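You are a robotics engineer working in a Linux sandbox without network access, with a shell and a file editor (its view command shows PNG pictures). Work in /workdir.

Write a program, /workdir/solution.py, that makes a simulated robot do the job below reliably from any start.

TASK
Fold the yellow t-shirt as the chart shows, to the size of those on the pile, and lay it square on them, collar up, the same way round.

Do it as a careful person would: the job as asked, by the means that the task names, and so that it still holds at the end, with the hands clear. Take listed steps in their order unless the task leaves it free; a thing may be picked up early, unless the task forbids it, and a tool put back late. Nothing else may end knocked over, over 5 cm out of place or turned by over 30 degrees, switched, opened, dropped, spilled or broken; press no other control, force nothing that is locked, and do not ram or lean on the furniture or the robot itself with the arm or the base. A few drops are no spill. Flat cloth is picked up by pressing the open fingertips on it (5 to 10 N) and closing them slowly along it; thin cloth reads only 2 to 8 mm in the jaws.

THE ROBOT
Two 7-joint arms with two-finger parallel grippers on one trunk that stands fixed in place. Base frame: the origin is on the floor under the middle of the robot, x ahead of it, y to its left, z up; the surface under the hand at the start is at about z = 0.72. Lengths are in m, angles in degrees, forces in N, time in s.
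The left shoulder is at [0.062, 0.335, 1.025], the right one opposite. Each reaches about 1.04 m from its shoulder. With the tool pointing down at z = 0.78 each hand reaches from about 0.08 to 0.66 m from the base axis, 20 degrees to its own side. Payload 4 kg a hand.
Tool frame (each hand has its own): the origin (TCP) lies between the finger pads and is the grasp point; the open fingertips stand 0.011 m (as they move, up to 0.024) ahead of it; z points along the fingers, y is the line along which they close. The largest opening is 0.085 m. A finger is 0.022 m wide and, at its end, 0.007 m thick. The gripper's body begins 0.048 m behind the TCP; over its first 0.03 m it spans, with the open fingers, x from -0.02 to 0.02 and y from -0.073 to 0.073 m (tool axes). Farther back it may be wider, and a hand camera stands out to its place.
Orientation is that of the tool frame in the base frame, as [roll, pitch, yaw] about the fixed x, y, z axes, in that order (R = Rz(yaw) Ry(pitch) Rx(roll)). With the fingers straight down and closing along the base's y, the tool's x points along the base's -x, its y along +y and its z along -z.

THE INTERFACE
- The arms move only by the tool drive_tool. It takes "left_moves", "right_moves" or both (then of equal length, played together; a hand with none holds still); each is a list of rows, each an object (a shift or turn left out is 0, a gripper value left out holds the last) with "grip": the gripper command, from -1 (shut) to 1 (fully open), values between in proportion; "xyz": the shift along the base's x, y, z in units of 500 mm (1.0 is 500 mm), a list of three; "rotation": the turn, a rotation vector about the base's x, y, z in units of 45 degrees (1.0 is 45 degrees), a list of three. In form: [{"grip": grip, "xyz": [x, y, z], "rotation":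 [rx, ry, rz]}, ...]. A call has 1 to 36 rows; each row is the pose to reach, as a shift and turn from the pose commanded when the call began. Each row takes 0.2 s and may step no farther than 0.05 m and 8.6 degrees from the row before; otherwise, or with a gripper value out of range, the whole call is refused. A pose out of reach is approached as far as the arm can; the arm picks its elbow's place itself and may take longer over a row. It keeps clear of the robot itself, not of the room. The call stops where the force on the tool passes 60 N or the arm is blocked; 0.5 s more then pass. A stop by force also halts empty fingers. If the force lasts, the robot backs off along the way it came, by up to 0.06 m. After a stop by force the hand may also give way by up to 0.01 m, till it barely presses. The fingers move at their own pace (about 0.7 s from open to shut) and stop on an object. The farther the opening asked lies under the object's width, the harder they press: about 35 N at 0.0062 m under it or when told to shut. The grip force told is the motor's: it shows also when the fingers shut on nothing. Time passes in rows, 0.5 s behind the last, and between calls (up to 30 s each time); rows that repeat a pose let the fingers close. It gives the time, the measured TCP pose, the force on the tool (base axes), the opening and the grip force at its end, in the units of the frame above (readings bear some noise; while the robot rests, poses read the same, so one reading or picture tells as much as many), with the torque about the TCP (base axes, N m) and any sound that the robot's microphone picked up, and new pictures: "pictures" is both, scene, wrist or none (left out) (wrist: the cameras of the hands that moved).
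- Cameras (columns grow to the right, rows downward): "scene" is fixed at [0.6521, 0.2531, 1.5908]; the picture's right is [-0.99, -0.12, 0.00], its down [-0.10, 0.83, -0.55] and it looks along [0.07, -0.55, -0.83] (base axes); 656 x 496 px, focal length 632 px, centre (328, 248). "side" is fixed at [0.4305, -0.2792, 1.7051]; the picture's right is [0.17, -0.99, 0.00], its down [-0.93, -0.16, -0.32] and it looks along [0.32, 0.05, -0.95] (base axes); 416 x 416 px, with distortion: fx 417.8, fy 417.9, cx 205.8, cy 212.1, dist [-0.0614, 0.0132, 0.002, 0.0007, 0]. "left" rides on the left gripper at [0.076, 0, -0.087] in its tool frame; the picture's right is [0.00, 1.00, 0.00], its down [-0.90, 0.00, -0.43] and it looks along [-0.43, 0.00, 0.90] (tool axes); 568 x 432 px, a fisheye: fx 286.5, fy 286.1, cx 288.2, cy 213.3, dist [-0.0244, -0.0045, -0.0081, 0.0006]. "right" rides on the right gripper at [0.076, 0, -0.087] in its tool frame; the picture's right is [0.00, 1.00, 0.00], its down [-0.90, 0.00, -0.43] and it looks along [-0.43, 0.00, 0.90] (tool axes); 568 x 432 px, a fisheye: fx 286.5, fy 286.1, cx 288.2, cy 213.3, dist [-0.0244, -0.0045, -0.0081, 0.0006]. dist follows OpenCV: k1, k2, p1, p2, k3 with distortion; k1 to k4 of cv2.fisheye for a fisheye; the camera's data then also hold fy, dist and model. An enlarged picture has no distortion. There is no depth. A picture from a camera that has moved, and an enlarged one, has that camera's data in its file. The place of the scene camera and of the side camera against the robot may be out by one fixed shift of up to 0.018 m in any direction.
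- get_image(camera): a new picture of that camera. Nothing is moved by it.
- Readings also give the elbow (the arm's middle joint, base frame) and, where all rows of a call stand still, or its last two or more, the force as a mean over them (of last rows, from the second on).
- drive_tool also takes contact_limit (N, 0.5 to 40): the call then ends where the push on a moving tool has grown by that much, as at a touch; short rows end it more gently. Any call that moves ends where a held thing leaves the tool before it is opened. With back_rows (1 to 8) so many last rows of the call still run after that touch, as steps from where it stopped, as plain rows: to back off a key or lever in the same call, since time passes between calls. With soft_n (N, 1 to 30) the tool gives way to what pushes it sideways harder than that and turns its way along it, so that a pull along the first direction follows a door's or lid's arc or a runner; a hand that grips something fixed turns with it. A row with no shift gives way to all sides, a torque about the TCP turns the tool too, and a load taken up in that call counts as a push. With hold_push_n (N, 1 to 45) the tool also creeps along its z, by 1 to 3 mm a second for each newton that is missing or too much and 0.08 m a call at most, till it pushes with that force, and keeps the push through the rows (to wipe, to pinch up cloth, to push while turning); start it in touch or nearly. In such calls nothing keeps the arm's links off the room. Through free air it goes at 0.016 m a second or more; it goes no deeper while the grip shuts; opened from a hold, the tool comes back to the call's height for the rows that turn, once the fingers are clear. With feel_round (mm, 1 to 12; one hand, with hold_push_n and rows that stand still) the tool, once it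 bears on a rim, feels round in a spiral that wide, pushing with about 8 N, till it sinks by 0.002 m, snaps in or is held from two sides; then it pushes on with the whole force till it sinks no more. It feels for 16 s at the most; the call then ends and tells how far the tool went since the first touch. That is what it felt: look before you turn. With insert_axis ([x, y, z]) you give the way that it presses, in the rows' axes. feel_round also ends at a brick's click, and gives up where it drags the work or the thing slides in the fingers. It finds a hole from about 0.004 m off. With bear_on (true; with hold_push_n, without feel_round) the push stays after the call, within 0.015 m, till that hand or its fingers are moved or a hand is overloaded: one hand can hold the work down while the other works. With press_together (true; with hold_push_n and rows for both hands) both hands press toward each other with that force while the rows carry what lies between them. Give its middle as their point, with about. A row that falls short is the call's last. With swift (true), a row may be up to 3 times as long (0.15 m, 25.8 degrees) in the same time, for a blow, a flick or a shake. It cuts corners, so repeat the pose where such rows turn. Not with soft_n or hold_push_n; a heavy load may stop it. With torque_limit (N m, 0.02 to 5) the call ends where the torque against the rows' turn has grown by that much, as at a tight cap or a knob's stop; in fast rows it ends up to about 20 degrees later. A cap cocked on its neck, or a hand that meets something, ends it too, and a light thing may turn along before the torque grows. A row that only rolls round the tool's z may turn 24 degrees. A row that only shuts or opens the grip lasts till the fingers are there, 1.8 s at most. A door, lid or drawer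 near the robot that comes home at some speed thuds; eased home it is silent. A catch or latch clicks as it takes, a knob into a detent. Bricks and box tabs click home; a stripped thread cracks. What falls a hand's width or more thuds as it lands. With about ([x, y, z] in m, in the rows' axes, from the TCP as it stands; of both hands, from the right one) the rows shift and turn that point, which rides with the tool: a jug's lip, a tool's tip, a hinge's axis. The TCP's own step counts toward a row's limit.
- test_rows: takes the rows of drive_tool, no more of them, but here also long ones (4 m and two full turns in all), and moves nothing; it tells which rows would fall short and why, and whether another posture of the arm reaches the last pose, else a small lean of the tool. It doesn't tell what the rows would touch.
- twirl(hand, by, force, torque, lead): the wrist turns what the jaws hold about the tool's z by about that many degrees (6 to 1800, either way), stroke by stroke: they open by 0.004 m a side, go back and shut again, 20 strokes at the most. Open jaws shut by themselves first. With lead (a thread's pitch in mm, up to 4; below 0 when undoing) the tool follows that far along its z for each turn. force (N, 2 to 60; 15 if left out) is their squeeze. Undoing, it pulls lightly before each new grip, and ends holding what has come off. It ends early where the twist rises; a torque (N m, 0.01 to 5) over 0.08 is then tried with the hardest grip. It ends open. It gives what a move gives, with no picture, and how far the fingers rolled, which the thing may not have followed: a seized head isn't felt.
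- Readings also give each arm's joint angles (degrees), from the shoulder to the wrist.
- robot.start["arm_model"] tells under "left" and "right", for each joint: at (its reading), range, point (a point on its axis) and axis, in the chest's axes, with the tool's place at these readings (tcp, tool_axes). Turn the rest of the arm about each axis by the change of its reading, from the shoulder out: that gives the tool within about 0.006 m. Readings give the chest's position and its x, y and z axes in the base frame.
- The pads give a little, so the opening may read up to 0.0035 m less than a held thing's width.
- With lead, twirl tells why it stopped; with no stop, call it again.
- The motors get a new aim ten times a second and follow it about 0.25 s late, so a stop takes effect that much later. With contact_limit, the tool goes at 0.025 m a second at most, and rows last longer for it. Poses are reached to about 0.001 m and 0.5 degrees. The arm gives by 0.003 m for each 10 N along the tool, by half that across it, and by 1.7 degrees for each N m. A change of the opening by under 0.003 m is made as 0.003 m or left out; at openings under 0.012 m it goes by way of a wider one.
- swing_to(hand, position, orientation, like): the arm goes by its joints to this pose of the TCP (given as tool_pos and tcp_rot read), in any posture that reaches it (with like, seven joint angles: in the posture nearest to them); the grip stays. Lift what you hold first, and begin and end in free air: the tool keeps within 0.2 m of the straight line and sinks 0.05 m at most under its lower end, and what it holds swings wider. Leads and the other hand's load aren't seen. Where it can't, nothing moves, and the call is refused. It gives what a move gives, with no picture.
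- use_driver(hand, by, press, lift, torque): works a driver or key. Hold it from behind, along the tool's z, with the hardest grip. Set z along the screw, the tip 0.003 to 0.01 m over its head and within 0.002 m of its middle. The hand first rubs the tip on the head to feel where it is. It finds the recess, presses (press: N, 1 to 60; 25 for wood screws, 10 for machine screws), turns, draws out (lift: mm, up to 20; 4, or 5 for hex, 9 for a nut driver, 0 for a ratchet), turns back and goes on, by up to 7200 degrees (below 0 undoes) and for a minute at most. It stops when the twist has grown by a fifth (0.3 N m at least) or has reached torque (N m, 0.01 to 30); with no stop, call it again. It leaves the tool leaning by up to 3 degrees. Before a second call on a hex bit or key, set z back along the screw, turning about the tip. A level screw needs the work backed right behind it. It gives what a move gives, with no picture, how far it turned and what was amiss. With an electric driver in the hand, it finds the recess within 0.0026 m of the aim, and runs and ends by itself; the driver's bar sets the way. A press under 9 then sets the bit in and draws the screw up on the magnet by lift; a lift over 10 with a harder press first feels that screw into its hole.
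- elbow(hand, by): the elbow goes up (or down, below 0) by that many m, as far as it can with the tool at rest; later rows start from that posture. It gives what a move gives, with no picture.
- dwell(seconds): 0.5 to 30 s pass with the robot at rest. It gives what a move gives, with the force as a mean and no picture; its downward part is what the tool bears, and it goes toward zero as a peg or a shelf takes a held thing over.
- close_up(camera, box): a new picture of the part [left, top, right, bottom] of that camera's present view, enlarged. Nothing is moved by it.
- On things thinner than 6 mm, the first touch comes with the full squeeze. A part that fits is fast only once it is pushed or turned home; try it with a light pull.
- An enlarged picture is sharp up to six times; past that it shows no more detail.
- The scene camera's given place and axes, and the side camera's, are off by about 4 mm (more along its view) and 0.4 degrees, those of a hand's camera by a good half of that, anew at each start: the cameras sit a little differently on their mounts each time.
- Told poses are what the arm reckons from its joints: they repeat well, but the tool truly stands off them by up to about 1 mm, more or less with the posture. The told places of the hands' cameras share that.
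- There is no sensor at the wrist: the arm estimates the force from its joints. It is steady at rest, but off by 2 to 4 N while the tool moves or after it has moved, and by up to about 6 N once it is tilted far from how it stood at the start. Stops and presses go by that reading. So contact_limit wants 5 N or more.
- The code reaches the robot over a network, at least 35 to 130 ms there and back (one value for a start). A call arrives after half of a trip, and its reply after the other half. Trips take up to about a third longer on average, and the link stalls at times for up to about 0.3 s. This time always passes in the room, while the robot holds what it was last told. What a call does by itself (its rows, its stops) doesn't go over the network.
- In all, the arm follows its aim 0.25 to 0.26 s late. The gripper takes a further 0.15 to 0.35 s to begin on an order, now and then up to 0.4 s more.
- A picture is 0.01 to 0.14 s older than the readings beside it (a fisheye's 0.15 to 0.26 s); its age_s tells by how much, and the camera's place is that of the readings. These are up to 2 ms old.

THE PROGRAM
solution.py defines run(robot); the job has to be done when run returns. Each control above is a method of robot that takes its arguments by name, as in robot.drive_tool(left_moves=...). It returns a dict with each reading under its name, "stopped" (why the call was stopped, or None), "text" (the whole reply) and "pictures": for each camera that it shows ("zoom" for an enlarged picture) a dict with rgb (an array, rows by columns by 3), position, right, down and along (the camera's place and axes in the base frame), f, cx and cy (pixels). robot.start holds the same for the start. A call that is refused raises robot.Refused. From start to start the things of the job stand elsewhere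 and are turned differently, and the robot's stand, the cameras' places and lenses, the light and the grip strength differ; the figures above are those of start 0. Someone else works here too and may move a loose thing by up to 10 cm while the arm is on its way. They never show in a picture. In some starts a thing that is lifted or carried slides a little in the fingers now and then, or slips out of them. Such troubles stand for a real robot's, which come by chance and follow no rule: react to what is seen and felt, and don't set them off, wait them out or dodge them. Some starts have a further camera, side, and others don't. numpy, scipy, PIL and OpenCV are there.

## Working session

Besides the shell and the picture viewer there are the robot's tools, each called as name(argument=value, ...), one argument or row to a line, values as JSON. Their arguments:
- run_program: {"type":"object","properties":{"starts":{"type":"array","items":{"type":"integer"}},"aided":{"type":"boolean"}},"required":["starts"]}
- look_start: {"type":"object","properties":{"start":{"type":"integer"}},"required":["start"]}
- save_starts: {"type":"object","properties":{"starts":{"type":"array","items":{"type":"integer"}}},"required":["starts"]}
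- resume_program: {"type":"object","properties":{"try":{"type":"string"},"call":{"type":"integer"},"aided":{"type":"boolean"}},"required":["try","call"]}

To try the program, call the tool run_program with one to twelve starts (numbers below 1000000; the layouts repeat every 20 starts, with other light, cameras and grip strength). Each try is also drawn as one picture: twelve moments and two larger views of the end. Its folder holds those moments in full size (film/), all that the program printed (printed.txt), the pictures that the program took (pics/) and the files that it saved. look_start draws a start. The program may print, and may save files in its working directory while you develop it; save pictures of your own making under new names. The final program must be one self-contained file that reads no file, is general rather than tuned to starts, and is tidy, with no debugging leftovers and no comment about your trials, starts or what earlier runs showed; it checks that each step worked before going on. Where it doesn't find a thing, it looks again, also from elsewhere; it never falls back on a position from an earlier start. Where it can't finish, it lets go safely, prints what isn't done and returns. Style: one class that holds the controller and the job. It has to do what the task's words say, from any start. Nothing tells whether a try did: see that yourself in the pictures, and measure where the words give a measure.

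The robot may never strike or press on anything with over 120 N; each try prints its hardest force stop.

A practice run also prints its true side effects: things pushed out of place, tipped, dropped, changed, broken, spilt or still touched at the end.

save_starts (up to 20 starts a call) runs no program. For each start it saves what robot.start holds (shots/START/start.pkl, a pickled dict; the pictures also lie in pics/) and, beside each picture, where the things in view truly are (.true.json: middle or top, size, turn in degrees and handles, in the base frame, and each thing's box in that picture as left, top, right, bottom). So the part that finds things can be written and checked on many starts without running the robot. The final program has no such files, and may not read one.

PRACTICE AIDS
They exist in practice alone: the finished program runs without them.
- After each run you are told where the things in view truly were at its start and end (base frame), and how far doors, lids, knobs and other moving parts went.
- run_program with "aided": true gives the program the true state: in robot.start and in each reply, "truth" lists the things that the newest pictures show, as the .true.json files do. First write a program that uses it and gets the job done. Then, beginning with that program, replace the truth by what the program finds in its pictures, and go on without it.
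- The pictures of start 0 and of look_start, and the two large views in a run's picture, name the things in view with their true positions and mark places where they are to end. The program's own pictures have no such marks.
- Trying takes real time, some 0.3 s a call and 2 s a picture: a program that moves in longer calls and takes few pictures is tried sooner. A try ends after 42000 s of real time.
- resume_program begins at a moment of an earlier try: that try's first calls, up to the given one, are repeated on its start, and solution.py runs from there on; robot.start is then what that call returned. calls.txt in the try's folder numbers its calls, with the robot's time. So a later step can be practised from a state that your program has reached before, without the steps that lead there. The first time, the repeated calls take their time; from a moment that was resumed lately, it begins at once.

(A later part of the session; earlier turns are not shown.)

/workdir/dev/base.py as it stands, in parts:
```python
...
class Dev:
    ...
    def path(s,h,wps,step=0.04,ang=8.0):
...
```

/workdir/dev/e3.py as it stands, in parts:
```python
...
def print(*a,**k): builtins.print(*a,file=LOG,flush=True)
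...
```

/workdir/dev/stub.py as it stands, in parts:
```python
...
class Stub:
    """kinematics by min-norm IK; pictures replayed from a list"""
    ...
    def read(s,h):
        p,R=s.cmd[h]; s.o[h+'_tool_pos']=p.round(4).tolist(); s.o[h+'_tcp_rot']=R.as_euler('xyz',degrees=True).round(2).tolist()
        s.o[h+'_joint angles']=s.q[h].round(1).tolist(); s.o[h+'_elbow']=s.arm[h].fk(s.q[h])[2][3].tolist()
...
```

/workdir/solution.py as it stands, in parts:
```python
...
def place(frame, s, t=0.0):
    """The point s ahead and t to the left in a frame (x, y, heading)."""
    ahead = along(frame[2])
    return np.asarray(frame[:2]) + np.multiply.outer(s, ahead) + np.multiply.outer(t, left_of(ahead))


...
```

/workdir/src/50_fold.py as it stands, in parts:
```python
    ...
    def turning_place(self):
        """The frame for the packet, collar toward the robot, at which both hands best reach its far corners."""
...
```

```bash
                       self.pair((far + end) / 2, 0.23, half, 35, (toe_in + last_toe_in) / 2)]
                break
            except Setback:
                continue
        way += [self.pair(end + 0.04, drop + 0.03, half, 30, last_toe_in), last]
        self.go({hand: [pair[hand] for pair in way] + release[hand] for hand in HANDS})

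    def sleeve_tip(self, frame, points, side):
        """The place (s, t) of this sleeve's upper outer corner."""
        points = local(frame, points)
        points = points[(points[:, 0] > 0.23) & (side * points[:, 1] > 0.1)]
        points = points[side * points[:, 1] > (side * points[:, 1]).max() - 0.02]
        s = max(points[:, 0].max() - 0.016, points[:, 0].mean())
        return s, side * outermost(points, s, side)

    def pull_sleeves(self, frame, points):
        """Take both sleeves by their ends and draw out the pleats that they fall into."""
        grips, goals = {}, {}
        for hand in HANDS:
            side = SIDE[hand]
            s, t = self.sleeve_tip(frame, points, side)
            bite = np.clip(abs(t) - SHIRT_HALF - 0.012, 0.012, 0.022)
            grips[hand] = self.straddle(hand, place(frame, s, t - side * bite), frame[2] + side * 90, frame[2], 10)
            goals[hand] = place(frame, SLEEVE_TIP[0] - 0.016, side * (SLEEVE_TIP[1] - bite - 0.004))
        self.pinch(grips)

        def toward(hand, share, height):
            pose = grips[hand][1]
            return reach(hand, pose.tip[:2] + (goals[hand] - pose.tip[:2]) * share, height, pose.facing, pose.slant)

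        self.move({hand: [toward(hand, 0.3, 0.015), toward(hand, 1, 0.012)] for hand in HANDS}, contact_limit=6)
        self.go({hand: self.letting_go(hand, resting(self.aim[hand], self.aim[hand].tip, 0.008), along(frame[2] + SIDE[hand] * 90), 0.02)
                 for hand in HANDS})
E
cat > src/50_fold.py <<'E'

    # ---- folding ----

    def carry_over(self, goals, lies, swing=0, stroke=0.04):
        """Take the pinched edge in an arch to the goals, let it go at these heights and stroke it down."""
        starts = {hand: self.aim[hand] for hand in goals}
        count = max(8, *(math.ceil(np.linalg.norm(goals[hand] - starts[hand].tip[:2]) / 0.026) for hand in goals))
        paths, releases = {}, {}
        for hand, start in starts.items():
            way = goals[hand] - start.tip[:2]
            last = reach(hand, goals[hand], lies[hand], start.facing, start.slant - unit(way) * swing)
            paths[hand] = [reach(hand, start.tip[:2] + way * (1 - math.cos(math.pi * f)) / 2,
                                 height_of(start) * (1 - f) + lies[hand] * f + 0.4 * np.linalg.norm(way) * math.sin(math.pi * f),
                                 start.facing, start.slant + (last.slant - start.slant) * f, 80) for f in np.linspace(0, 1, count + 1)[1:]]
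            releases[hand] = self.letting_go(hand, paths[hand][-1], unit(way), min(stroke, 0.3 * np.linalg.norm(way)))
        self.go(paths)
        self.check_holds(goals)
        self.go(releases)

    def fold_side(self, frame, points, side, lie, swing=0, bite=0.022):
        """Take one side by its sleeve and its hem, and lay it over onto the back."""
        outline = local(frame, points)
        hem = outline[side * outline[:, 1] > 0.11, 0].min() + 0.018
        sleeve, tip = self.sleeve_tip(frame, points, side)
        spots = [place(frame, hem, side * (outermost(outline, hem + 0.01, side) - bite)), place(frame, sleeve, tip - side * bite)]
        hands = min((HANDS, HANDS[::-1]), key=lambda hands: max(map(distance, hands, spots)))
        crease = np.append(place(frame, 0, side * CREASE[0]), frame[2] + side * math.degrees((CREASE[1] - CREASE[0]) / 0.4))
        self.pinch({hand: self.straddle(hand, spot, frame[2] + side * 90, frame[2], tilt)
                    for hand, spot, tilt in zip(hands, spots, (25, 10))})
        goals = {hand: place(crease, *local(crease, spot) * (1, -1) + (0, side * 0.008)) for hand, spot in zip(hands, spots)}
        self.carry_over(goals, dict(zip(hands, (0.010, lie))), swing)

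    def take_end(self, frame, spots, outward, thick, width):
        """Pinch an end of the folded shirt at two spots, with the hands leaning apart."""
        far = max(HANDS, key=lambda hand: distance(hand, spots[hand]))
        self.pinch({hand: self.straddle(hand, spots[hand], outward, frame[2] - SIDE[far] * 90, 30 if hand == far else -14,
                                        thick, width=width) for hand in HANDS}, 6)

    def fold_hem(self, frame, points, bite=0.026, pull=0.10):
        """Draw the strip a little toward the robot by its hem, and lay the hem up to the collar."""
        outline = local(frame, points)
        top = outline[np.abs(outline[:, 1]) < 0.06, 0].max()
        across = {hand: SIDE[hand] * 0.054 for hand in HANDS}
        held = {hand: outline[np.abs(outline[:, 1] - t) < 0.008, 0].min() + bite for hand, t in across.items()}
        self.take_end(frame, {hand: place(frame, held[hand], across[hand]) for hand in HANDS}, frame[2] + 180, 0.004, 0.045)
        self.go({hand: [reach(hand, place(frame, held[hand] - pull, across[hand]), 0.02, self.aim[hand].facing, self.aim[hand].slant,
                              step=0.025)] for hand in HANDS})
        crease = top - pull - PILE_SIZE[0]
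        self.carry_over({hand: place(frame, 2 * crease - (held[hand] - pull) - 0.014, across[hand]) for hand in HANDS},
                        dict.fromkeys(HANDS, 0.024))

    def turning_place(self):
        """The frame for the packet, collar toward the robot, at which both hands best reach its far corners."""
        best = (np.inf,)
        for middle in place(self.lane, *(grid.ravel() for grid in np.meshgrid(np.arange(0.08, 0.25, 0.01), np.arange(-0.15, 0.16, 0.01)))):
            beside_pile = np.linalg.norm(np.maximum(np.abs(local(self.pile, middle)) - np.array(PILE_SIZE) / 2, 0))
            if beside_pile < 0.17 or local(self.edge, middle)[0] < 0.15:
                continue
            for heading in range(-30, 31, 5):
                wrists = [distance(hand, place((*middle, heading), 0.11, SIDE[hand] * 0.24)) for hand in HANDS]
                cost = max(wrists) + 0.02 * (heading / 30) ** 2
                if cost < best[0]:
                    best = (cost, np.append(middle, heading + 180))
        return best[1]

    def turn_round(self, frame, goal, force, width):
        """Press the open fingertips on the packet and turn it on the table till its frame is the goal."""
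        hand = self.nearest_hand(frame, goal)
        turn = wrap(goal[2] - frame[2])
        facing = bearing(hand, frame) - turn / 2
        start = Pose(above(frame, 0.028), facing, np.zeros(2), width)
        self.approach({hand: start})
        self.move({hand: [resting(start, frame, 0.004)]}, contact_limit=5)
        pressed = self.aim[hand]
        self.move({hand: [pressed._replace(tip=np.append(goal[:2], pressed.tip[2]), facing=facing + turn, step=0.012)]}, hold_push_n=force)
        self.go({hand: [shifted(self.aim[hand], UP * 0.05, step=0.025)]})

    def turn_onto_pile(self, frame, length, width, bite=0.03, beyond=0.0):
        """Lift the packet by its fold, which lies away from the robot, and lay it face up on the pile."""
        ahead = np.append(frame[:2], wrap(frame[2] + 180))
        half = width / 2 - 0.024
        self.take_end(ahead, {hand: place(ahead, length / 2 - bite, SIDE[hand] * half) for hand in HANDS}, ahead[2], 0.01, 0.055)
        grips = dict(self.aim)
        hang = length - bite

        def both(where, s, height, tilt, step=0.03):
            turn = Rotation.from_euler("z", where[2] - ahead[2], degrees=True).as_matrix()[:2, :2]
            inward = {hand: np.clip(-SIDE[hand] * local((0, 0, ahead[2]), grips[hand].slant)[1], 14, 30) for hand in HANDS}
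            return {hand: reach(hand, place(where, s, SIDE[hand] * half), height, grips[hand].facing + where[2] - ahead[2],
                                place((0, 0, where[2]), tilt, -SIDE[hand] * inward[hand]), 100, step) for hand in HANDS}

        top = PILE_HEIGHT + hang + 0.035
        near = -length / 2 + bite
        for far in np.arange(length / 2 + beyond, 0, -0.01):
            try:
                way = [both(self.pile, far, top, 20), both(self.pile, far - 0.008, PILE_HEIGHT + hang - 0.01, 20)]
                break
            except Setback:
                continue
        self.go_pairs(both(ahead, length / 2 - bite - 0.01, 0.04, 0, 0.02), both(ahead, 0, hang * 0.8, 5), both(ahead, -0.03, top, 10),
                      both((ahead + self.pile) / 2, 0.03, top, 15), way[0])
        self.check_holds()
        self.hanging()
        way = [way[1], both(self.pile, (far + near) / 2, PILE_HEIGHT + hang * 0.58, 30), both(self.pile, near + 0.03, PILE_HEIGHT + 0.05, 35),
               both(self.pile, near, PILE_HEIGHT + 0.008, 35, 0.015)]
        self.go({hand: [pair[hand] for pair in way] + self.letting_go(hand, way[-1][hand], -along(self.pile[2])) for hand in HANDS})
E
sed -i 's/^HANG_HEIGHT = 0.48/HANG_HEIGHT = 0.48\nCREASE = (0.082, 0.09)/' src/00_head.py
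cat > dev/e7.py <<'E'

# layout: F pinch toe-in, inset, draw, hang toe-in, last toe-in, splay | swing | yaw force,width | transfer bite, beyond
VAR={7:(45,0.018,0.004,90,90,0, 30, 6,0.085, 0.03,0.02), 0:(45,0.018,0.004,90,130,40, 0, 10,0.085, 0.04,0.0),
     10:(45,0.018,0.004,45,45,0, 30, 6,0.06, 0.03,0.0), 19:(45,0.014,0.008,90,90,0, 0, 4,0.085, 0.04,0.02),
     18:(45,0.018,0.004,90,130,40, 30, 8,0.085, 0.03,0.02), 11:(45,0.022,0.004,90,90,0, 30, 6,0.085, 0.025,0.0),
     1:(45,0.018,0.004,90,110,20, 0, 6,0.085, 0.03,0.02), 12:(45,0.014,0.004,20,20,0, 20, 12,0.07, 0.035,0.01)}
def truth(d,tag):
    T=[t for t in d.truth if 'lies_open' in t]
    if T:
        T=T[0]; log('TRUTH',tag,'open',T['lies_open'],'top',T['top_z'],'own',[r3(local(d.lane,p[:2])) for p in T['own_corners']],'neck',r3(local(d.lane,T['neck'][:2])) if 'neck' in T else None)
NOTES=[]
def dump(d): pickle.dump((d.lane,d.pile,NOTES),open('notes.pkl','wb'))
def picture(self,hand):
    o=self.robot.get_image(camera=hand); self.truth=o.get('truth',[]); self.cam=hand; return o['pictures'][hand]
ShirtFolder.picture=picture
def hanging(self):
    self.robot.get_image(camera='scene')
ShirtFolder.hanging=hanging
_pinch=ShirtFolder.pinch
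def pinch(self,grips,*a,**k):
    if NOTES: NOTES[-1]['spots']+=[g[1].tip[:2] for g in grips.values()]; dump(self)
    log('GRIPS',*['%s f%.0f s%s'%(h[0],g[0].facing,r0(g[0].slant)) for h,g in grips.items()])
    return _pinch(self,grips,*a,**k)
ShirtFolder.pinch=pinch
def see(d,tag,middle=None,height=0.54,thick=0.004):
    view,m=d.see_shirt(place(d.lane,0.21) if middle is None else middle,height,thick); truth(d,tag)
    d.robot.close_up(camera=d.cam,box=[149,0,429,280]); NOTES.append(dict(tag=tag,spots=[])); dump(d)
    return view,m
def spread(d,toe,inset,draw,hang,last,splay):
    L=d.lane; view,m=see(d,'heap',d.shirt_at,0.45,0.01); st='H'; cycles=0
    while cycles<5:
        cycles+=1; pts=cells_of(view,m); P=local(L,pts)
        try:
            if st=='H':
                a,b=widest_pair(pts); h=angle_of(a-b)
                d.take_corners([corner_toward(pts,h),corner_toward(pts,h+180)],0.018); d.lay_down(d.hold_up(0.2),0.05); nxt='N'
            elif st in('N','S'):
                if st=='N':
                    q=pts[P[:,0]<P[:,0].min()+0.20]; C=[corner_toward(q,L[2]+85),corner_toward(pts,L[2]-130)]
                else:
                    q=pts[P[:,0]>P[:,0].max()-0.20]; C=[corner_toward(q,L[2]+70),corner_toward(q,L[2]-70)]
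                d.take_corners(C,0.010,draw=0.016); half=d.hold_up(0.24); log('HALF %.3f'%half); d.lay_down(half,0.02); nxt='F'
            else:
                q=pts[P[:,0]>P[:,0].max()-0.17]; C=[corner_toward(q,L[2]+k*45) for k in(1,-1)]
                d.take_corners(C,inset,toe,draw); half=d.hold_up(0.17,hang); log('HALF %.3f'%half); d.lay_down(half,0.025,hang,last,splay); nxt='S'
        except Setback as e:
            log('SETBACK',e); d.let_go(); nxt=st
        view,m=see(d,st)
        if m.sum()*view.res**2<0.05: nxt='H'
        if st=='F' and nxt=='S':
            fr,o=fit_shirt(view,m,L[2]); rms=np.sqrt(np.mean(o**2)); log('FIT',r3(local(L,fr[:2])),fr[2]-L[2],'rms %.4f'%rms)
            if rms<0.011 or cycles>=5: return view,m,fr
        st=nxt
    raise Setback('not spread')
def edges(view,m,fr):
    P=local(fr,cells_of(view,m)); log('EDGES',[r0([1000*outermost(P,s,k) for s in np.arange(0.02,0.43,0.04)]) for k in(1,-1)])
def twice(d,f,*a):
    try: f(*a); return True
    except Setback as x: log('SETBACK',x); d.let_go(); return False
def trial(robot):
    V=VAR.get(start_no()%20,VAR[7]); swing_,force,yw,bite,beyond=V[6:]
    d=ShirtFolder(robot); o=d.survey(); log('PILE',r3(d.pile),'EDGE',r3(d.edge),'LANE',r3(d.lane),r3(o[4]),'SHIRT',r3(d.shirt_at))
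    view,m,fr=spread(d,*V[:6])
    twice(d,d.pull_sleeves,fr,cells_of(view,m)); view,m=see(d,'pull'); fr,o=fit_shirt(view,m,fr[2]); edges(view,m,fr)
    first=-1
    for side in(first,-first):
        for k in range(2):
            ok=twice(d,d.fold_side,fr,cells_of(view,m),side,0.012 if side==first else 0.02,swing_)
            view,m=see(d,'side%+d'%side,thick=0.007)
            if side==first: fr,o=fit_shirt(view,m,fr[2],(-first,)); log('FIT',r3(local(d.lane,fr[:2])),fr[2]-d.lane[2],'rms %.4f'%np.sqrt(np.mean(o**2)))
            edges(view,m,fr)
            if ok: break
    for k in range(2):
        f,l,w=fit_box(cells_of(view,m),fr[2]); log('STRIP',r3(local(d.lane,f[:2])),f[2]-d.lane[2],l,w)
        ok=twice(d,d.fold_hem,f,cells_of(view,m)); view,m=see(d,'hem',thick=0.012)
        if ok: break
    f,l,w=fit_box(cells_of(view,m),f[2]); log('PACKET',r3(local(d.lane,f[:2])),f[2]-d.lane[2],l,w)
    g=d.turning_place(); log('GOAL',r3(g)); d.turn_round(f,g,force,yw); view,m=see(d,'yaw',g[:2],0.45,0.012)
    f,l,w=fit_box(cells_of(view,m),g[2]); log('PACKET',r3(f),l,w)
    p,fit=find_pile(d.see_pile(),d.pile[:2],0.25,0.002); log('PILE',r3(p),fit); d.pile=p
    d.turn_onto_pile(f,l,w,bite,beyond); d.see_pile(); truth(d,'end'); robot.close_up(camera=d.cam,box=[174,40,404,270]); NOTES.append(dict(tag='end',spots=[])); dump(d)
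def run(robot):
    try: trial(robot)
    except Exception:
        import traceback; log(traceback.format_exc()); print('EXC')
E
sed -i "s/not in('move','<genexpr>','go','drive','go_pairs')/not in('move','<genexpr>','go','drive','go_pairs','<dictcomp>')/" dev/devlog.py; cat dev/mk.sh; cat /tmp/t.py
```

```text
#!/bin/bash
cd /workdir; cat src/[0-8]*.py dev/devlog.py "$@" > solution.py
import sys,glob; sys.path.insert(0,'/workdir/dev')
from stub import *
import stub
def synth(n,g):
    """replace see_shirt by ideal shapes"""
    SF=g['ShirtFolder']; old=SF.see_shirt; place=g['place']; B=g['BODY']; k=[0]
    def see(self,middle,height=0.54,thick=0.004):
        view,m=old(self,middle,height,thick); k[0]+=1; L=self.lane; poly=lambda pts:cv2.fillPoly(np.zeros(m.shape,'u1'),[np.round((place(L,*np.array(pts).T)-view.origin)/view.res).astype('i4')[:,::-1].copy()],1)>0
        sym=lambda H:np.vstack([H,np.array(H)[::-1]*[1,-1]])
        if k[0]==1: return view,m
        if k[0]==2: return view,poly([(0.02,0.14),(0.12,0.18),(0.36,0.05),(0.27,-0.16),(0.02,-0.13)])
        if k[0]==3: return view,poly(sym([(-0.02,0.155),(0.27,0.155)]))
        if k[0]<=7: return view,poly(sym(np.vstack([B[:3],[(0.25,0.2),(0.33,0.225)],B[3:]])+[0.01,0]))
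        if k[0]==8: return view,poly(sym([(0.01,0.085),(0.455,0.09)]))
        return view,poly(sym([(0.23,0.085),(0.455,0.09)]))
    SF.see_shirt=see
    g['find_pile0']=g['find_pile']
    def fp(p,c,half,res): return g['find_pile0'](p,c,half,res) if half>0.5 else (np.append(c,PH[0]),1)
    g['find_pile']=fp; o2=SF.see_pile
    def sp(self): PH[0]=self.pile[2]; return o2(self)
    SF.see_pile=sp
PH=[0]
for n in map(int,sys.argv[1:]):
    D=f'/workdir/runs/010_start{n}' if n in(0,2,11,14,1,12,18,19) else f'/workdir/runs/009_start{n}'
    P=sorted(f for f in glob.glob(D+'/pics/*.png') if '000_' not in f and 'zoom' not in f)
    os.makedirs(f'/tmp/x_start{n}',exist_ok=True); os.chdir(f'/tmp/x_start{n}'); g={}
    exec(compile(open('/workdir/solution.py').read(),'solution.py','exec'),g); synth(n,g); g['VAR'].setdefault(n,g['VAR'][19]); r=Stub(n,P[:4]+[P[4 if '010' in D else 5]]); g['run'](r)
    print(n,'t %.0f emin %.2f gap %.3f at %.0f'%(r.o['clock'],r.emin,r.gap,r.gap_at),r.notes[:2],len(r.notes),[l[:100] for l in open('log.txt') if 'Setback' in l or 'SETB' in l or 'Error' in l][:3])
```

```bash
cd /workdir; cat > dev/dry.py <<'E'
import sys,glob; sys.path.insert(0,'/workdir/dev')
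from stub import *
def synth(n,g):
    SF=g['ShirtFolder']; old=SF.see_shirt; place=g['place']; B=g['BODY']; k=[0]
    def see(self,middle,height=0.54,thick=0.004):
        view,m=old(self,middle,height,thick); k[0]+=1
        def poly(pts,L=self.lane): return cv2.fillPoly(np.zeros(m.shape,'u1'),[np.round((place(L,*np.array(pts).T)-view.origin)/view.res).astype('i4')[:,::-1].copy()],1)>0
        sym=lambda H:np.vstack([H,np.array(H)[::-1]*[1,-1]])
        full=np.vstack([B[:3],[(0.25,0.22),(0.338,0.255)],B[3:]])
        if k[0]==1: return view,poly([(0.0,0.13),(-0.08,0.04),(0.0,-0.13),(0.08,0.0)],np.append(self.shirt_at,15))
        if k[0]==2: return view,poly([(0.02,0.14),(0.12,0.18),(0.36,0.05),(0.27,-0.16),(0.02,-0.13)])
        if k[0]==3: return view,poly(sym([(0.0,0.155),(0.34,0.155)]))
        if k[0]==4: return view,poly(sym(np.vstack([B[:3],[(0.25,0.2),(0.33,0.215)],B[3:]])))
        if k[0]==5: return view,poly(sym(full))
        if k[0]==6: return view,poly(np.vstack([full,[(0.447,-0.045),(0.42,-0.09),(0,-0.082)]]))
        if k[0]==7: return view,poly(sym([(0.0,0.082),(0.447,0.09)]))
        if k[0]==8: return view,poly(sym([(0.118,0.085),(0.347,0.09)]))
        return view,poly(sym([(-0.114,0.085),(0.114,0.09)]),self.turning_place())
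    SF.see_shirt=see
    g['find_pile0']=g['find_pile']
    def fp(p,c,half,res): return g['find_pile0'](p,c,half,res) if half>0.5 else (np.append(c,PH[0]),1)
    g['find_pile']=fp; o2=SF.see_pile
    def sp(self): PH[0]=self.pile[2]; return o2(self)
    SF.see_pile=sp
PH=[0]
for n in map(int,sys.argv[1:]):
    D=[d for r in('012','011','010','009') for d in glob.glob(f'/workdir/runs/{r}_start{n}')][0]
    P=sorted(f for f in glob.glob(D+'/pics/*.png') if '000_' not in f and 'zoom' not in f)
    os.makedirs(f'/tmp/x_start{n}',exist_ok=True); os.chdir(f'/tmp/x_start{n}'); g={}
    exec(compile(open('/workdir/solution.py').read(),'solution.py','exec'),g); synth(n,g); r=Stub(n,P[:5]); g['run'](r)
    print(n,'t %.0f emin %.2f gap %.3f at %.0f'%(r.o['clock'],r.emin,r.gap,r.gap_at),r.notes[:2],len(r.notes),[l[:130] for l in open('log.txt') if 'Setback' in l or 'SETB' in l or 'Error' in l or 'LANE' in l][:4])
E
dev/mk.sh dev/e7.py; time python3 dev/dry.py 19; cut -c1-200 /tmp/x_start19/log.txt
```

```text
19 t 168 emin -0.60 gap -0.008 at 97 [] 0 ['PILE (.622,-.155,4.008) EDGE (.484,.289,.108) LANE (.505,.220,.000) (.061,.092,.139,.026,.025) SHIRT (.658,.213)\n']
swing 0s t=3 left True (-2,4,-0,97,-0,54,0) (.086,.336,1.445) 
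swing 0s t=6 right True (25,4,-0,97,-0,54,0) (.086,-.323,1.445) 
survey 3r 0s t=7 L(.656,.350,1.097) F(0,0,0) w85.0 J(-2,10,-0,101,-0,23,0) e0.34 R(.596,-.069,1.097) F(0,0,0) w85.0 J(26,10,-0,101,-0,23,0) e-0.30
PILE (.622,-.155,4.008) EDGE (.484,.289,.108) LANE (.505,.220,.000) (.061,.092,.139,.026,.025) SHIRT (.658,.213)
look_from 6r 0s t=9 L(.508,.213,1.050) F(0,0,0) w85.0 J(17,6,-3,101,10,51,-25) e0.32 R(.592,-.237,1.040) F(0,0,0) w85.0 J(14,24,6,75,-3,70,2) e-0.29
GRIPS l f-5 s(10,-1) r f35 s(11,8)
approach 13r 0s t=12 L(.627,.321,.752) F(0,0,0) w40.0 J(-1,46,-3,93,2,31,3) e0.34 R(.688,.104,.753) F(0,0,0) w40.0 J(34,68,-0,43,-0,56,1) e-0.11
pinch 9r 0s t=15 L(.627,.321,.722) F(0,0,0) w4.0 J(-1,49,-2,93,2,28,3) e0.34 R(.688,.104,.723) F(0,0,0) w4.0 J(34,70,-0,44,-0,53,1) e-0.11
hold_up 14r 0s t=18 L(.755,.325,1.210) F(0,0,0) w4.0 J(-22,25,-23,59,-10,56,27) e0.40 R(.755,.115,1.211) F(0,0,0) w4.0 J(41,38,11,41,5,50,-17) e-0.16
hold_up 3r 0s t=19 L(.755,.420,1.208) F(0,0,0) w4.0 J(-32,30,-25,53,-14,62,37) e0.44 R(.755,.020,1.208) F(0,0,0) w4.0 J(32,34,7,42,1,59,-8) e-0.21
lay_down 30r 0s t=26 L(.510,.412,.782) F(0,0,0) w28.0 J(-43,40,-26,112,-10,24,52) e0.52 R(.510,.028,.779) F(0,0,0) w28.0 J(53,42,14,99,-1,24,-23) e-0.11
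look_from 10r 0s t=28 L(.542,.220,1.140) F(0,0,0) w85.0 J(-0,10,-21,82,12,68,-22) e0.34 R(.591,-.230,1.040) F(0,0,0) w85.0 J(20,24,14,76,-7,71,6) e-0.28
GRIPS l f-38 s(8,-6) r f2 s(10,0)
approach 12r 0s t=31 L(.627,.393,.752) F(0,0,0) w40.0 J(-23,50,-21,88,14,38,37) e0.46 R(.533,.093,.752) F(0,0,0) w40.0 J(53,55,14,74,-7,45,-38) e-0.06
pinch 9r 0s t=34 L(.624,.390,.722) F(0,0,0) w4.0 J(-22,53,-20,89,15,34,36) e0.46 R(.532,.097,.722) F(0,0,0) w4.0 J(53,57,14,74,-8,43,-38) e-0.05
hold_up 15r 0s t=37 L(.755,.366,1.210) F(0,0,0) w4.0 J(-31,28,-33,57,-5,58,28) e0.44 R(.755,.074,1.211) F(0,0,0) w4.0 J(39,36,14,43,-0,53,-12) e-0.18
hold_up 3r 0s t=39 L(.755,.460,1.208) F(0,0,0) w4.0 J(-39,34,-34,49,-7,65,37) e0.48 R(.755,-.020,1.208) F(0,0,0) w4.0 J(30,31,10,48,-4,56,-2) e-0.23
HALF 0.232
lay_down 31r 0s t=45 L(.480,.452,.781) F(0,0,0) w28.0 J(-52,40,-30,115,-0,24,49) e0.54 R(.480,-.012,.779) F(0,0,0) w28.0 J(57,40,20,106,-10,23,-14) e-0.11
look_from 10r 0s t=48 L(.542,.220,1.140) F(0,0,0) w85.0 J(-9,11,-32,82,15,69,-24) e0.35 R(.591,-.230,1.040) F(0,0,0) w85.0 J(26,25,25,76,-12,71,10) e-0.26
GRIPS l f-45 s(20,-20) r f45 s(27,27)
approach 14r 0s t=51 L(.844,.373,.756) F(0,0,0) w40.0 J(-24,76,-41,39,18,55,53) e0.50 R(.844,.067,.757) F(0,0,0) w40.0 J(22,73,2,42,-29,33,43) e-0.18
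pinch 10r 0s t=54 L(.836,.363,.726) F(0,0,0) w4.0 J(-24,77,-40,44,19,50,52) e0.50 R(.836,.077,.727) F(0,0,0) w4.0 J(23,74,1,44,-30,30,44) e-0.18
hold_up 14r 0s t=57 L(.755,.355,1.209) F(0,0,0) w4.0 J(-40,34,-61,57,20,59,84) e0.49 R(.755,.085,1.210) F(0,0,0) w4.0 J(42,37,19,41,-4,54,59) e-0.16
hold_up 1r 0s t=58 L(.755,.390,1.207) F(0,0,0) w4.0 J(-43,36,-62,55,19,60,87) e0.50 R(.755,.050,1.208) F(0,0,0) w4.0 J(39,36,18,42,-5,57,62) e-0.18
HALF 0.162
lay_down 31r 0s t=65 L(.485,.382,.783) F(0,0,0) w28.0 J(-56,47,-49,116,29,26,84) e0.59 R(.485,.058,.783) F(0,0,0) w28.0 J(66,44,26,100,-13,24,52) e-0.06
look_from 12r 0s t=68 L(.542,.220,1.140) F(0,0,0) w85.0 J(-14,12,-40,81,17,69,-26) e0.36 R(.591,-.230,1.040) F(0,0,0) w85.0 J(40,29,49,76,-25,75,19) e-0.20
swing 0s t=71 left True (18,8,2,82,6,68,-18) (.120,.316,1.441) 
swing 0s t=74 right True (11,24,0,75,-0,70,0) (.232,-.303,1.408) 
FIT (.001,-.000) 0.03715063527070865 rms 0.0006
GRIPS l f0 s(16,0) r f0 s(32,0)
approach 14r 0s t=77 L(.833,.432,.754) F(0,0,0) w40.0 J(-8,69,3,41,-6,55,11) e0.39 R(.835,.008,.756) F(0,0,0) w40.0 J(33,71,13,42,7,40,-36) e-0.12
pinch 10r 0s t=80 L(.834,.416,.724) F(0,0,0) w4.0 J(-6,71,3,42,-6,52,10) e0.38 R(.836,.024,.726) F(0,0,0) w4.0 J(34,75,13,38,7,40,-38) e-0.11
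pull_sleeves 2r 0s t=81 L(.828,.454,.735) F(0,0,0) w4.0 J(-10,70,2,42,-6,53,14) e0.40 R(.828,-.014,.738) F(0,0,0) w4.0 J(32,70,13,49,7,34,-36) e-0.12
pull_sleeves 6r 0s t=83 L(.828,.479,.771) F(0,0,0) w28.0 J(-12,68,2,38,-6,58,15) e0.42 R(.828,-.039,.774) F(0,0,0) w28.0 J(30,65,12,53,7,34,-33) e-0.14
look_from 14r 0s t=86 L(.542,.220,1.140) F(0,0,0) w85.0 J(19,8,2,82,6,68,-18) e0.32 R(.591,-.230,1.040) F(0,0,0) w85.0 J(10,24,-2,75,1,70,-0) e-0.31
EDGES ['(154,154,154,154,154,154,226,242,254,176,92)', '(154,154,154,154,154,154,226,242,254,176,90)']
GRIPS l f0 s(14,0) r f0 s(28,0)
approach 12r 0s t=89 L(.523,.068,.753) F(0,0,0) w40.0 J(36,43,3,103,14,24,-47) e0.17 R(.837,-.032,.756) F(0,0,0) w40.0 J(28,70,8,41,6,43,-31) e-0.15
pinch 10r 0s t=92 L(.524,.084,.723) F(0,0,0) w4.0 J(35,45,4,105,15,18,-46) e0.16 R(.839,-.016,.726) F(0,0,0) w4.0 J(29,74,9,38,6,43,-32) e-0.14
carry_over 11r 0s t=95 L(.525,.179,.732) F(0,0,0) w4.0 J(18,42,-3,109,15,20,-34) e0.25 R(.842,.267,.744) F(0,0,0) w4.0 J(45,86,22,37,-3,-4,-54) e-0.03
carry_over 6r 0s t=96 L(.525,.213,.772) F(0,0,0) w28.0 J(12,37,-6,110,15,24,-30) e0.28 R(.843,.312,.791) F(0,0,0) w28.0 J(46,87,23,25,-5,5,-54) e-0.03
look_from 17r 0s t=100 L(.542,.220,1.140) F(0,0,0) w85.0 J(8,9,-11,82,9,68,-20) e0.33 R(.591,-.230,1.040) F(0,0,0) w85.0 J(4,25,-10,75,5,71,-4) e-0.32
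FIT (.001,.000) -0.07068387634564778 rms 0.0019
EDGES ['(154,154,154,154,154,154,226,242,254,176,92)', '(82,84,84,84,86,86,88,88,88,90,90)']
GRIPS r f8 s(55,8) l f-0 s(18,-0)
approach 18r 0s t=105 R(.520,.372,.760) F(0,0,0) w40.0 J(80,81,22,39,43,49,-98) e0.08 L(.837,.472,.754) F(0,0,0) w40.0 J(-14,70,-8,40,4,53,11) e0.43
pinch 10r 0s t=107 R(.524,.356,.730) F(0,0,0) w4.0 J(81,82,23,44,44,45,-103) e0.08 L(.838,.456,.724) F(0,0,0) w4.0 J(-13,71,-7,42,4,50,9) e0.42
carry_over 11r 0s t=110 R(.525,.261,.739) F(0,0,0) w4.0 J(82,72,25,66,47,37,-106) e0.07 L(.842,.173,.744) F(0,0,0) w4.0 J(13,70,-1,42,7,49,-17) e0.25
carry_over 6r 0s t=112 R(.525,.227,.781) F(0,0,0) w28.0 J(81,64,23,73,47,38,-101) e0.04 L(.843,.128,.784) F(0,0,0) w28.0 J(17,67,0,40,8,52,-20) e0.22
look_from 13r 0s t=115 L(.542,.220,1.140) F(0,0,0) w85.0 J(16,8,-1,82,7,68,-18) e0.32 R(.591,-.230,1.040) F(0,0,0) w85.0 J(4,25,-11,75,5,71,-4) e-0.32
EDGES ['(82,84,84,84,86,86,86,88,88,88,90)', '(82,84,84,84,86,86,86,88,88,88,90)']
STRIP (.224,-.000) 0.42931612365435223 0.44997238167133885 0.17403608880610266
GRIPS l f90 s(5,-14) r f90 s(5,26)
approach 15r 0s t=119 L(.508,.272,.756) F(0,0,0) w45.0 J(-1,39,3,112,-35,29,-56) e0.34 R(.508,.164,.758) F(0,0,0) w45.0 J(23,57,-30,84,18,24,39) e-0.20
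pinch 11r 0s t=121 L(.527,.272,.724) F(0,0,0) w4.0 J(-2,44,2,109,-36,27,-55) e0.34 R(.527,.164,.726) F(0,0,0) w4.0 J(22,61,-30,81,19,23,41) e-0.20
fold_hem 4r 0s t=123 L(.431,.272,.743) F(0,0,0) w4.0 J(-4,37,-0,123,-38,23,-52) e0.35 R(.431,.164,.745) F(0,0,0) w4.0 J(28,53,-28,93,17,20,33) e-0.18
carry_over 15r 0s t=126 L(.803,.274,.748) F(0,0,0) w4.0 J(1,69,12,42,-28,62,-77) e0.33 R(.805,.166,.753) F(0,0,0) w4.0 J(19,78,-33,41,21,28,59) e-0.20
carry_over 6r 0s t=128 L(.848,.275,.793) F(0,0,0) w28.0 J(1,67,11,41,-29,58,-76) e0.33 R(.850,.167,.801) F(0,0,0) w28.0 J(19,77,-32,38,22,23,59) e-0.20
look_from 13r 0s t=131 L(.542,.220,1.140) F(0,0,0) w85.0 J(19,8,2,82,6,68,-18) e0.32 R(.591,-.230,1.040) F(0,0,0) w85.0 J(5,25,-10,75,5,71,-3) e-0.32
PACKET (.233,-.000) -0.5706838763456478 0.23188344876893138 0.1777899190550227
GOAL (.635,.120,175.000)
approach 16r 0s t=135 L(.738,.220,.778) F(0,0,0) w85.0 J(5,68,-14,40,14,74,83) e0.30 R(.591,-.230,1.040) F(0,0,0) w85.0 J(5,25,-10,75,5,71,-3) e-0.32
turn_round 2r 0s t=136 L(.738,.220,.724) F(0,0,0) w85.0 J(5,71,-14,42,14,68,82) e0.30
turn_round 22r 0s t=141 L(.635,.120,.724) F(0,0,0) w85.0 J(31,61,24,69,-26,55,-82) e0.14
turn_round 2r 0s t=142 L(.635,.120,.774) F(0,0,0) w85.0 J(32,57,25,68,-24,60,-84) e0.15
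look_from 12r 0s t=145 L(.485,.120,1.050) F(0,0,0) w85.0 J(50,9,18,98,11,54,-38) e0.28 R(.600,-.330,1.040) F(0,0,0) w85.0 J(-4,25,-6,75,3,70,-2) e-0.35
PACKET (.634,.120,174.500) 0.22972738002459184 0.1766381173235303
look_from 6r 0s t=147 R(.540,-.180,1.059) F(0,0,0) w85.0 J(5,9,-14,98,4,48,-3) e-0.33 L(.597,.278,1.040) F(0,0,0) w85.0 J(19,25,21,76,-10,71,8) e0.28
PILE (.622,-.155,4.008) 1
GRIPS l f100 s(-4,-37) r f76 s(-0,43)
approach 18r 0s t=151 L(.742,.182,.763) F(0,0,0) w55.0 J(1,76,21,35,-58,86,-82) e0.33 R(.729,.042,.764) F(0,0,0) w55.0 J(1,79,-40,41,-4,56,71) e-0.33
pinch 11r 0s t=154 L(.719,.178,.728) F(0,0,0) w4.0 J(2,74,21,45,-58,80,-75) e0.32 R(.707,.048,.729) F(0,0,0) w4.0 J(-0,79,-40,49,-4,49,73) e-0.34
turn_onto_pile 24r 0s t=159 L(.752,-.081,.993) F(0,0,0) w4.0 J(36,50,33,49,-51,60,-114) e0.14 R(.761,-.209,.994) F(0,0,0) w4.0 J(-21,50,-39,55,-2,61,85) e-0.45
turn_onto_pile 20r 0s t=164 L(.498,-.099,.817) F(0,0,0) w28.0 J(72,45,41,96,-47,32,-118) e0.05 R(.507,-.227,.819) F(0,0,0) w28.0 J(-50,54,-53,114,-4,23,103) e-0.59
look_from 16r 0s t=168 R(.540,-.180,1.059) F(0,0,0) w85.0 J(0,10,-20,98,6,48,-5) e-0.34 L(.598,.278,1.040) F(0,0,0) w85.0 J(20,25,24,76,-12,71,9) e0.27
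real	0m5.154s
user	0m4.534s
sys	0m0.313s
```

```bash
cd /workdir; ls; ls src dev runs | head -100; wc -l src/*.py dev/e7.py
```

```text
dev
old
pics
runs
shots
solution.py
src
start0
dev:
base.py
cam.py
devlog.py
dry.py
e1.py
e2.py
e3.py
e4.py
e5.py
e6.py
e7.py
kin.py
lib.py
mk.sh
mont.py
seq.py
seq2.py
short.py
stub.py
t_survey.py

runs:
002_start2
003_start7
004_start0
004_start16
004_start17
004_start18
004_start27
004_start3
004_start4
004_start47
004_start6
004_start67
004_start7
004_start9
005_start0
006_start0
007_start107
007_start127
007_start147
007_start27
007_start47
007_start67
007_start7
007_start87
008_start0
008_start1
008_start2
008_start3
008_start4
008_start5
008_start6
008_start7
008_start8
008_start9
009_start1
009_start11
009_start12
009_start13
009_start14
009_start15
009_start16
009_start18
009_start19
009_start2
009_start3
009_start9
010_start0
010_start1
010_start11
010_start12
010_start14
010_start18
010_start19
010_start2
011_start0
011_start1
011_start11
011_start12
011_start14
011_start18
011_start19
011_start7

src:
00_head.py
10_vision.py
20_motion.py
30_survey.py
40_spread.py
50_fold.py
  153 src/00_head.py
  221 src/10_vision.py
  111 src/20_motion.py
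   55 src/30_survey.py
  137 src/40_spread.py
  106 src/50_fold.py
   85 dev/e7.py
  868 total
```

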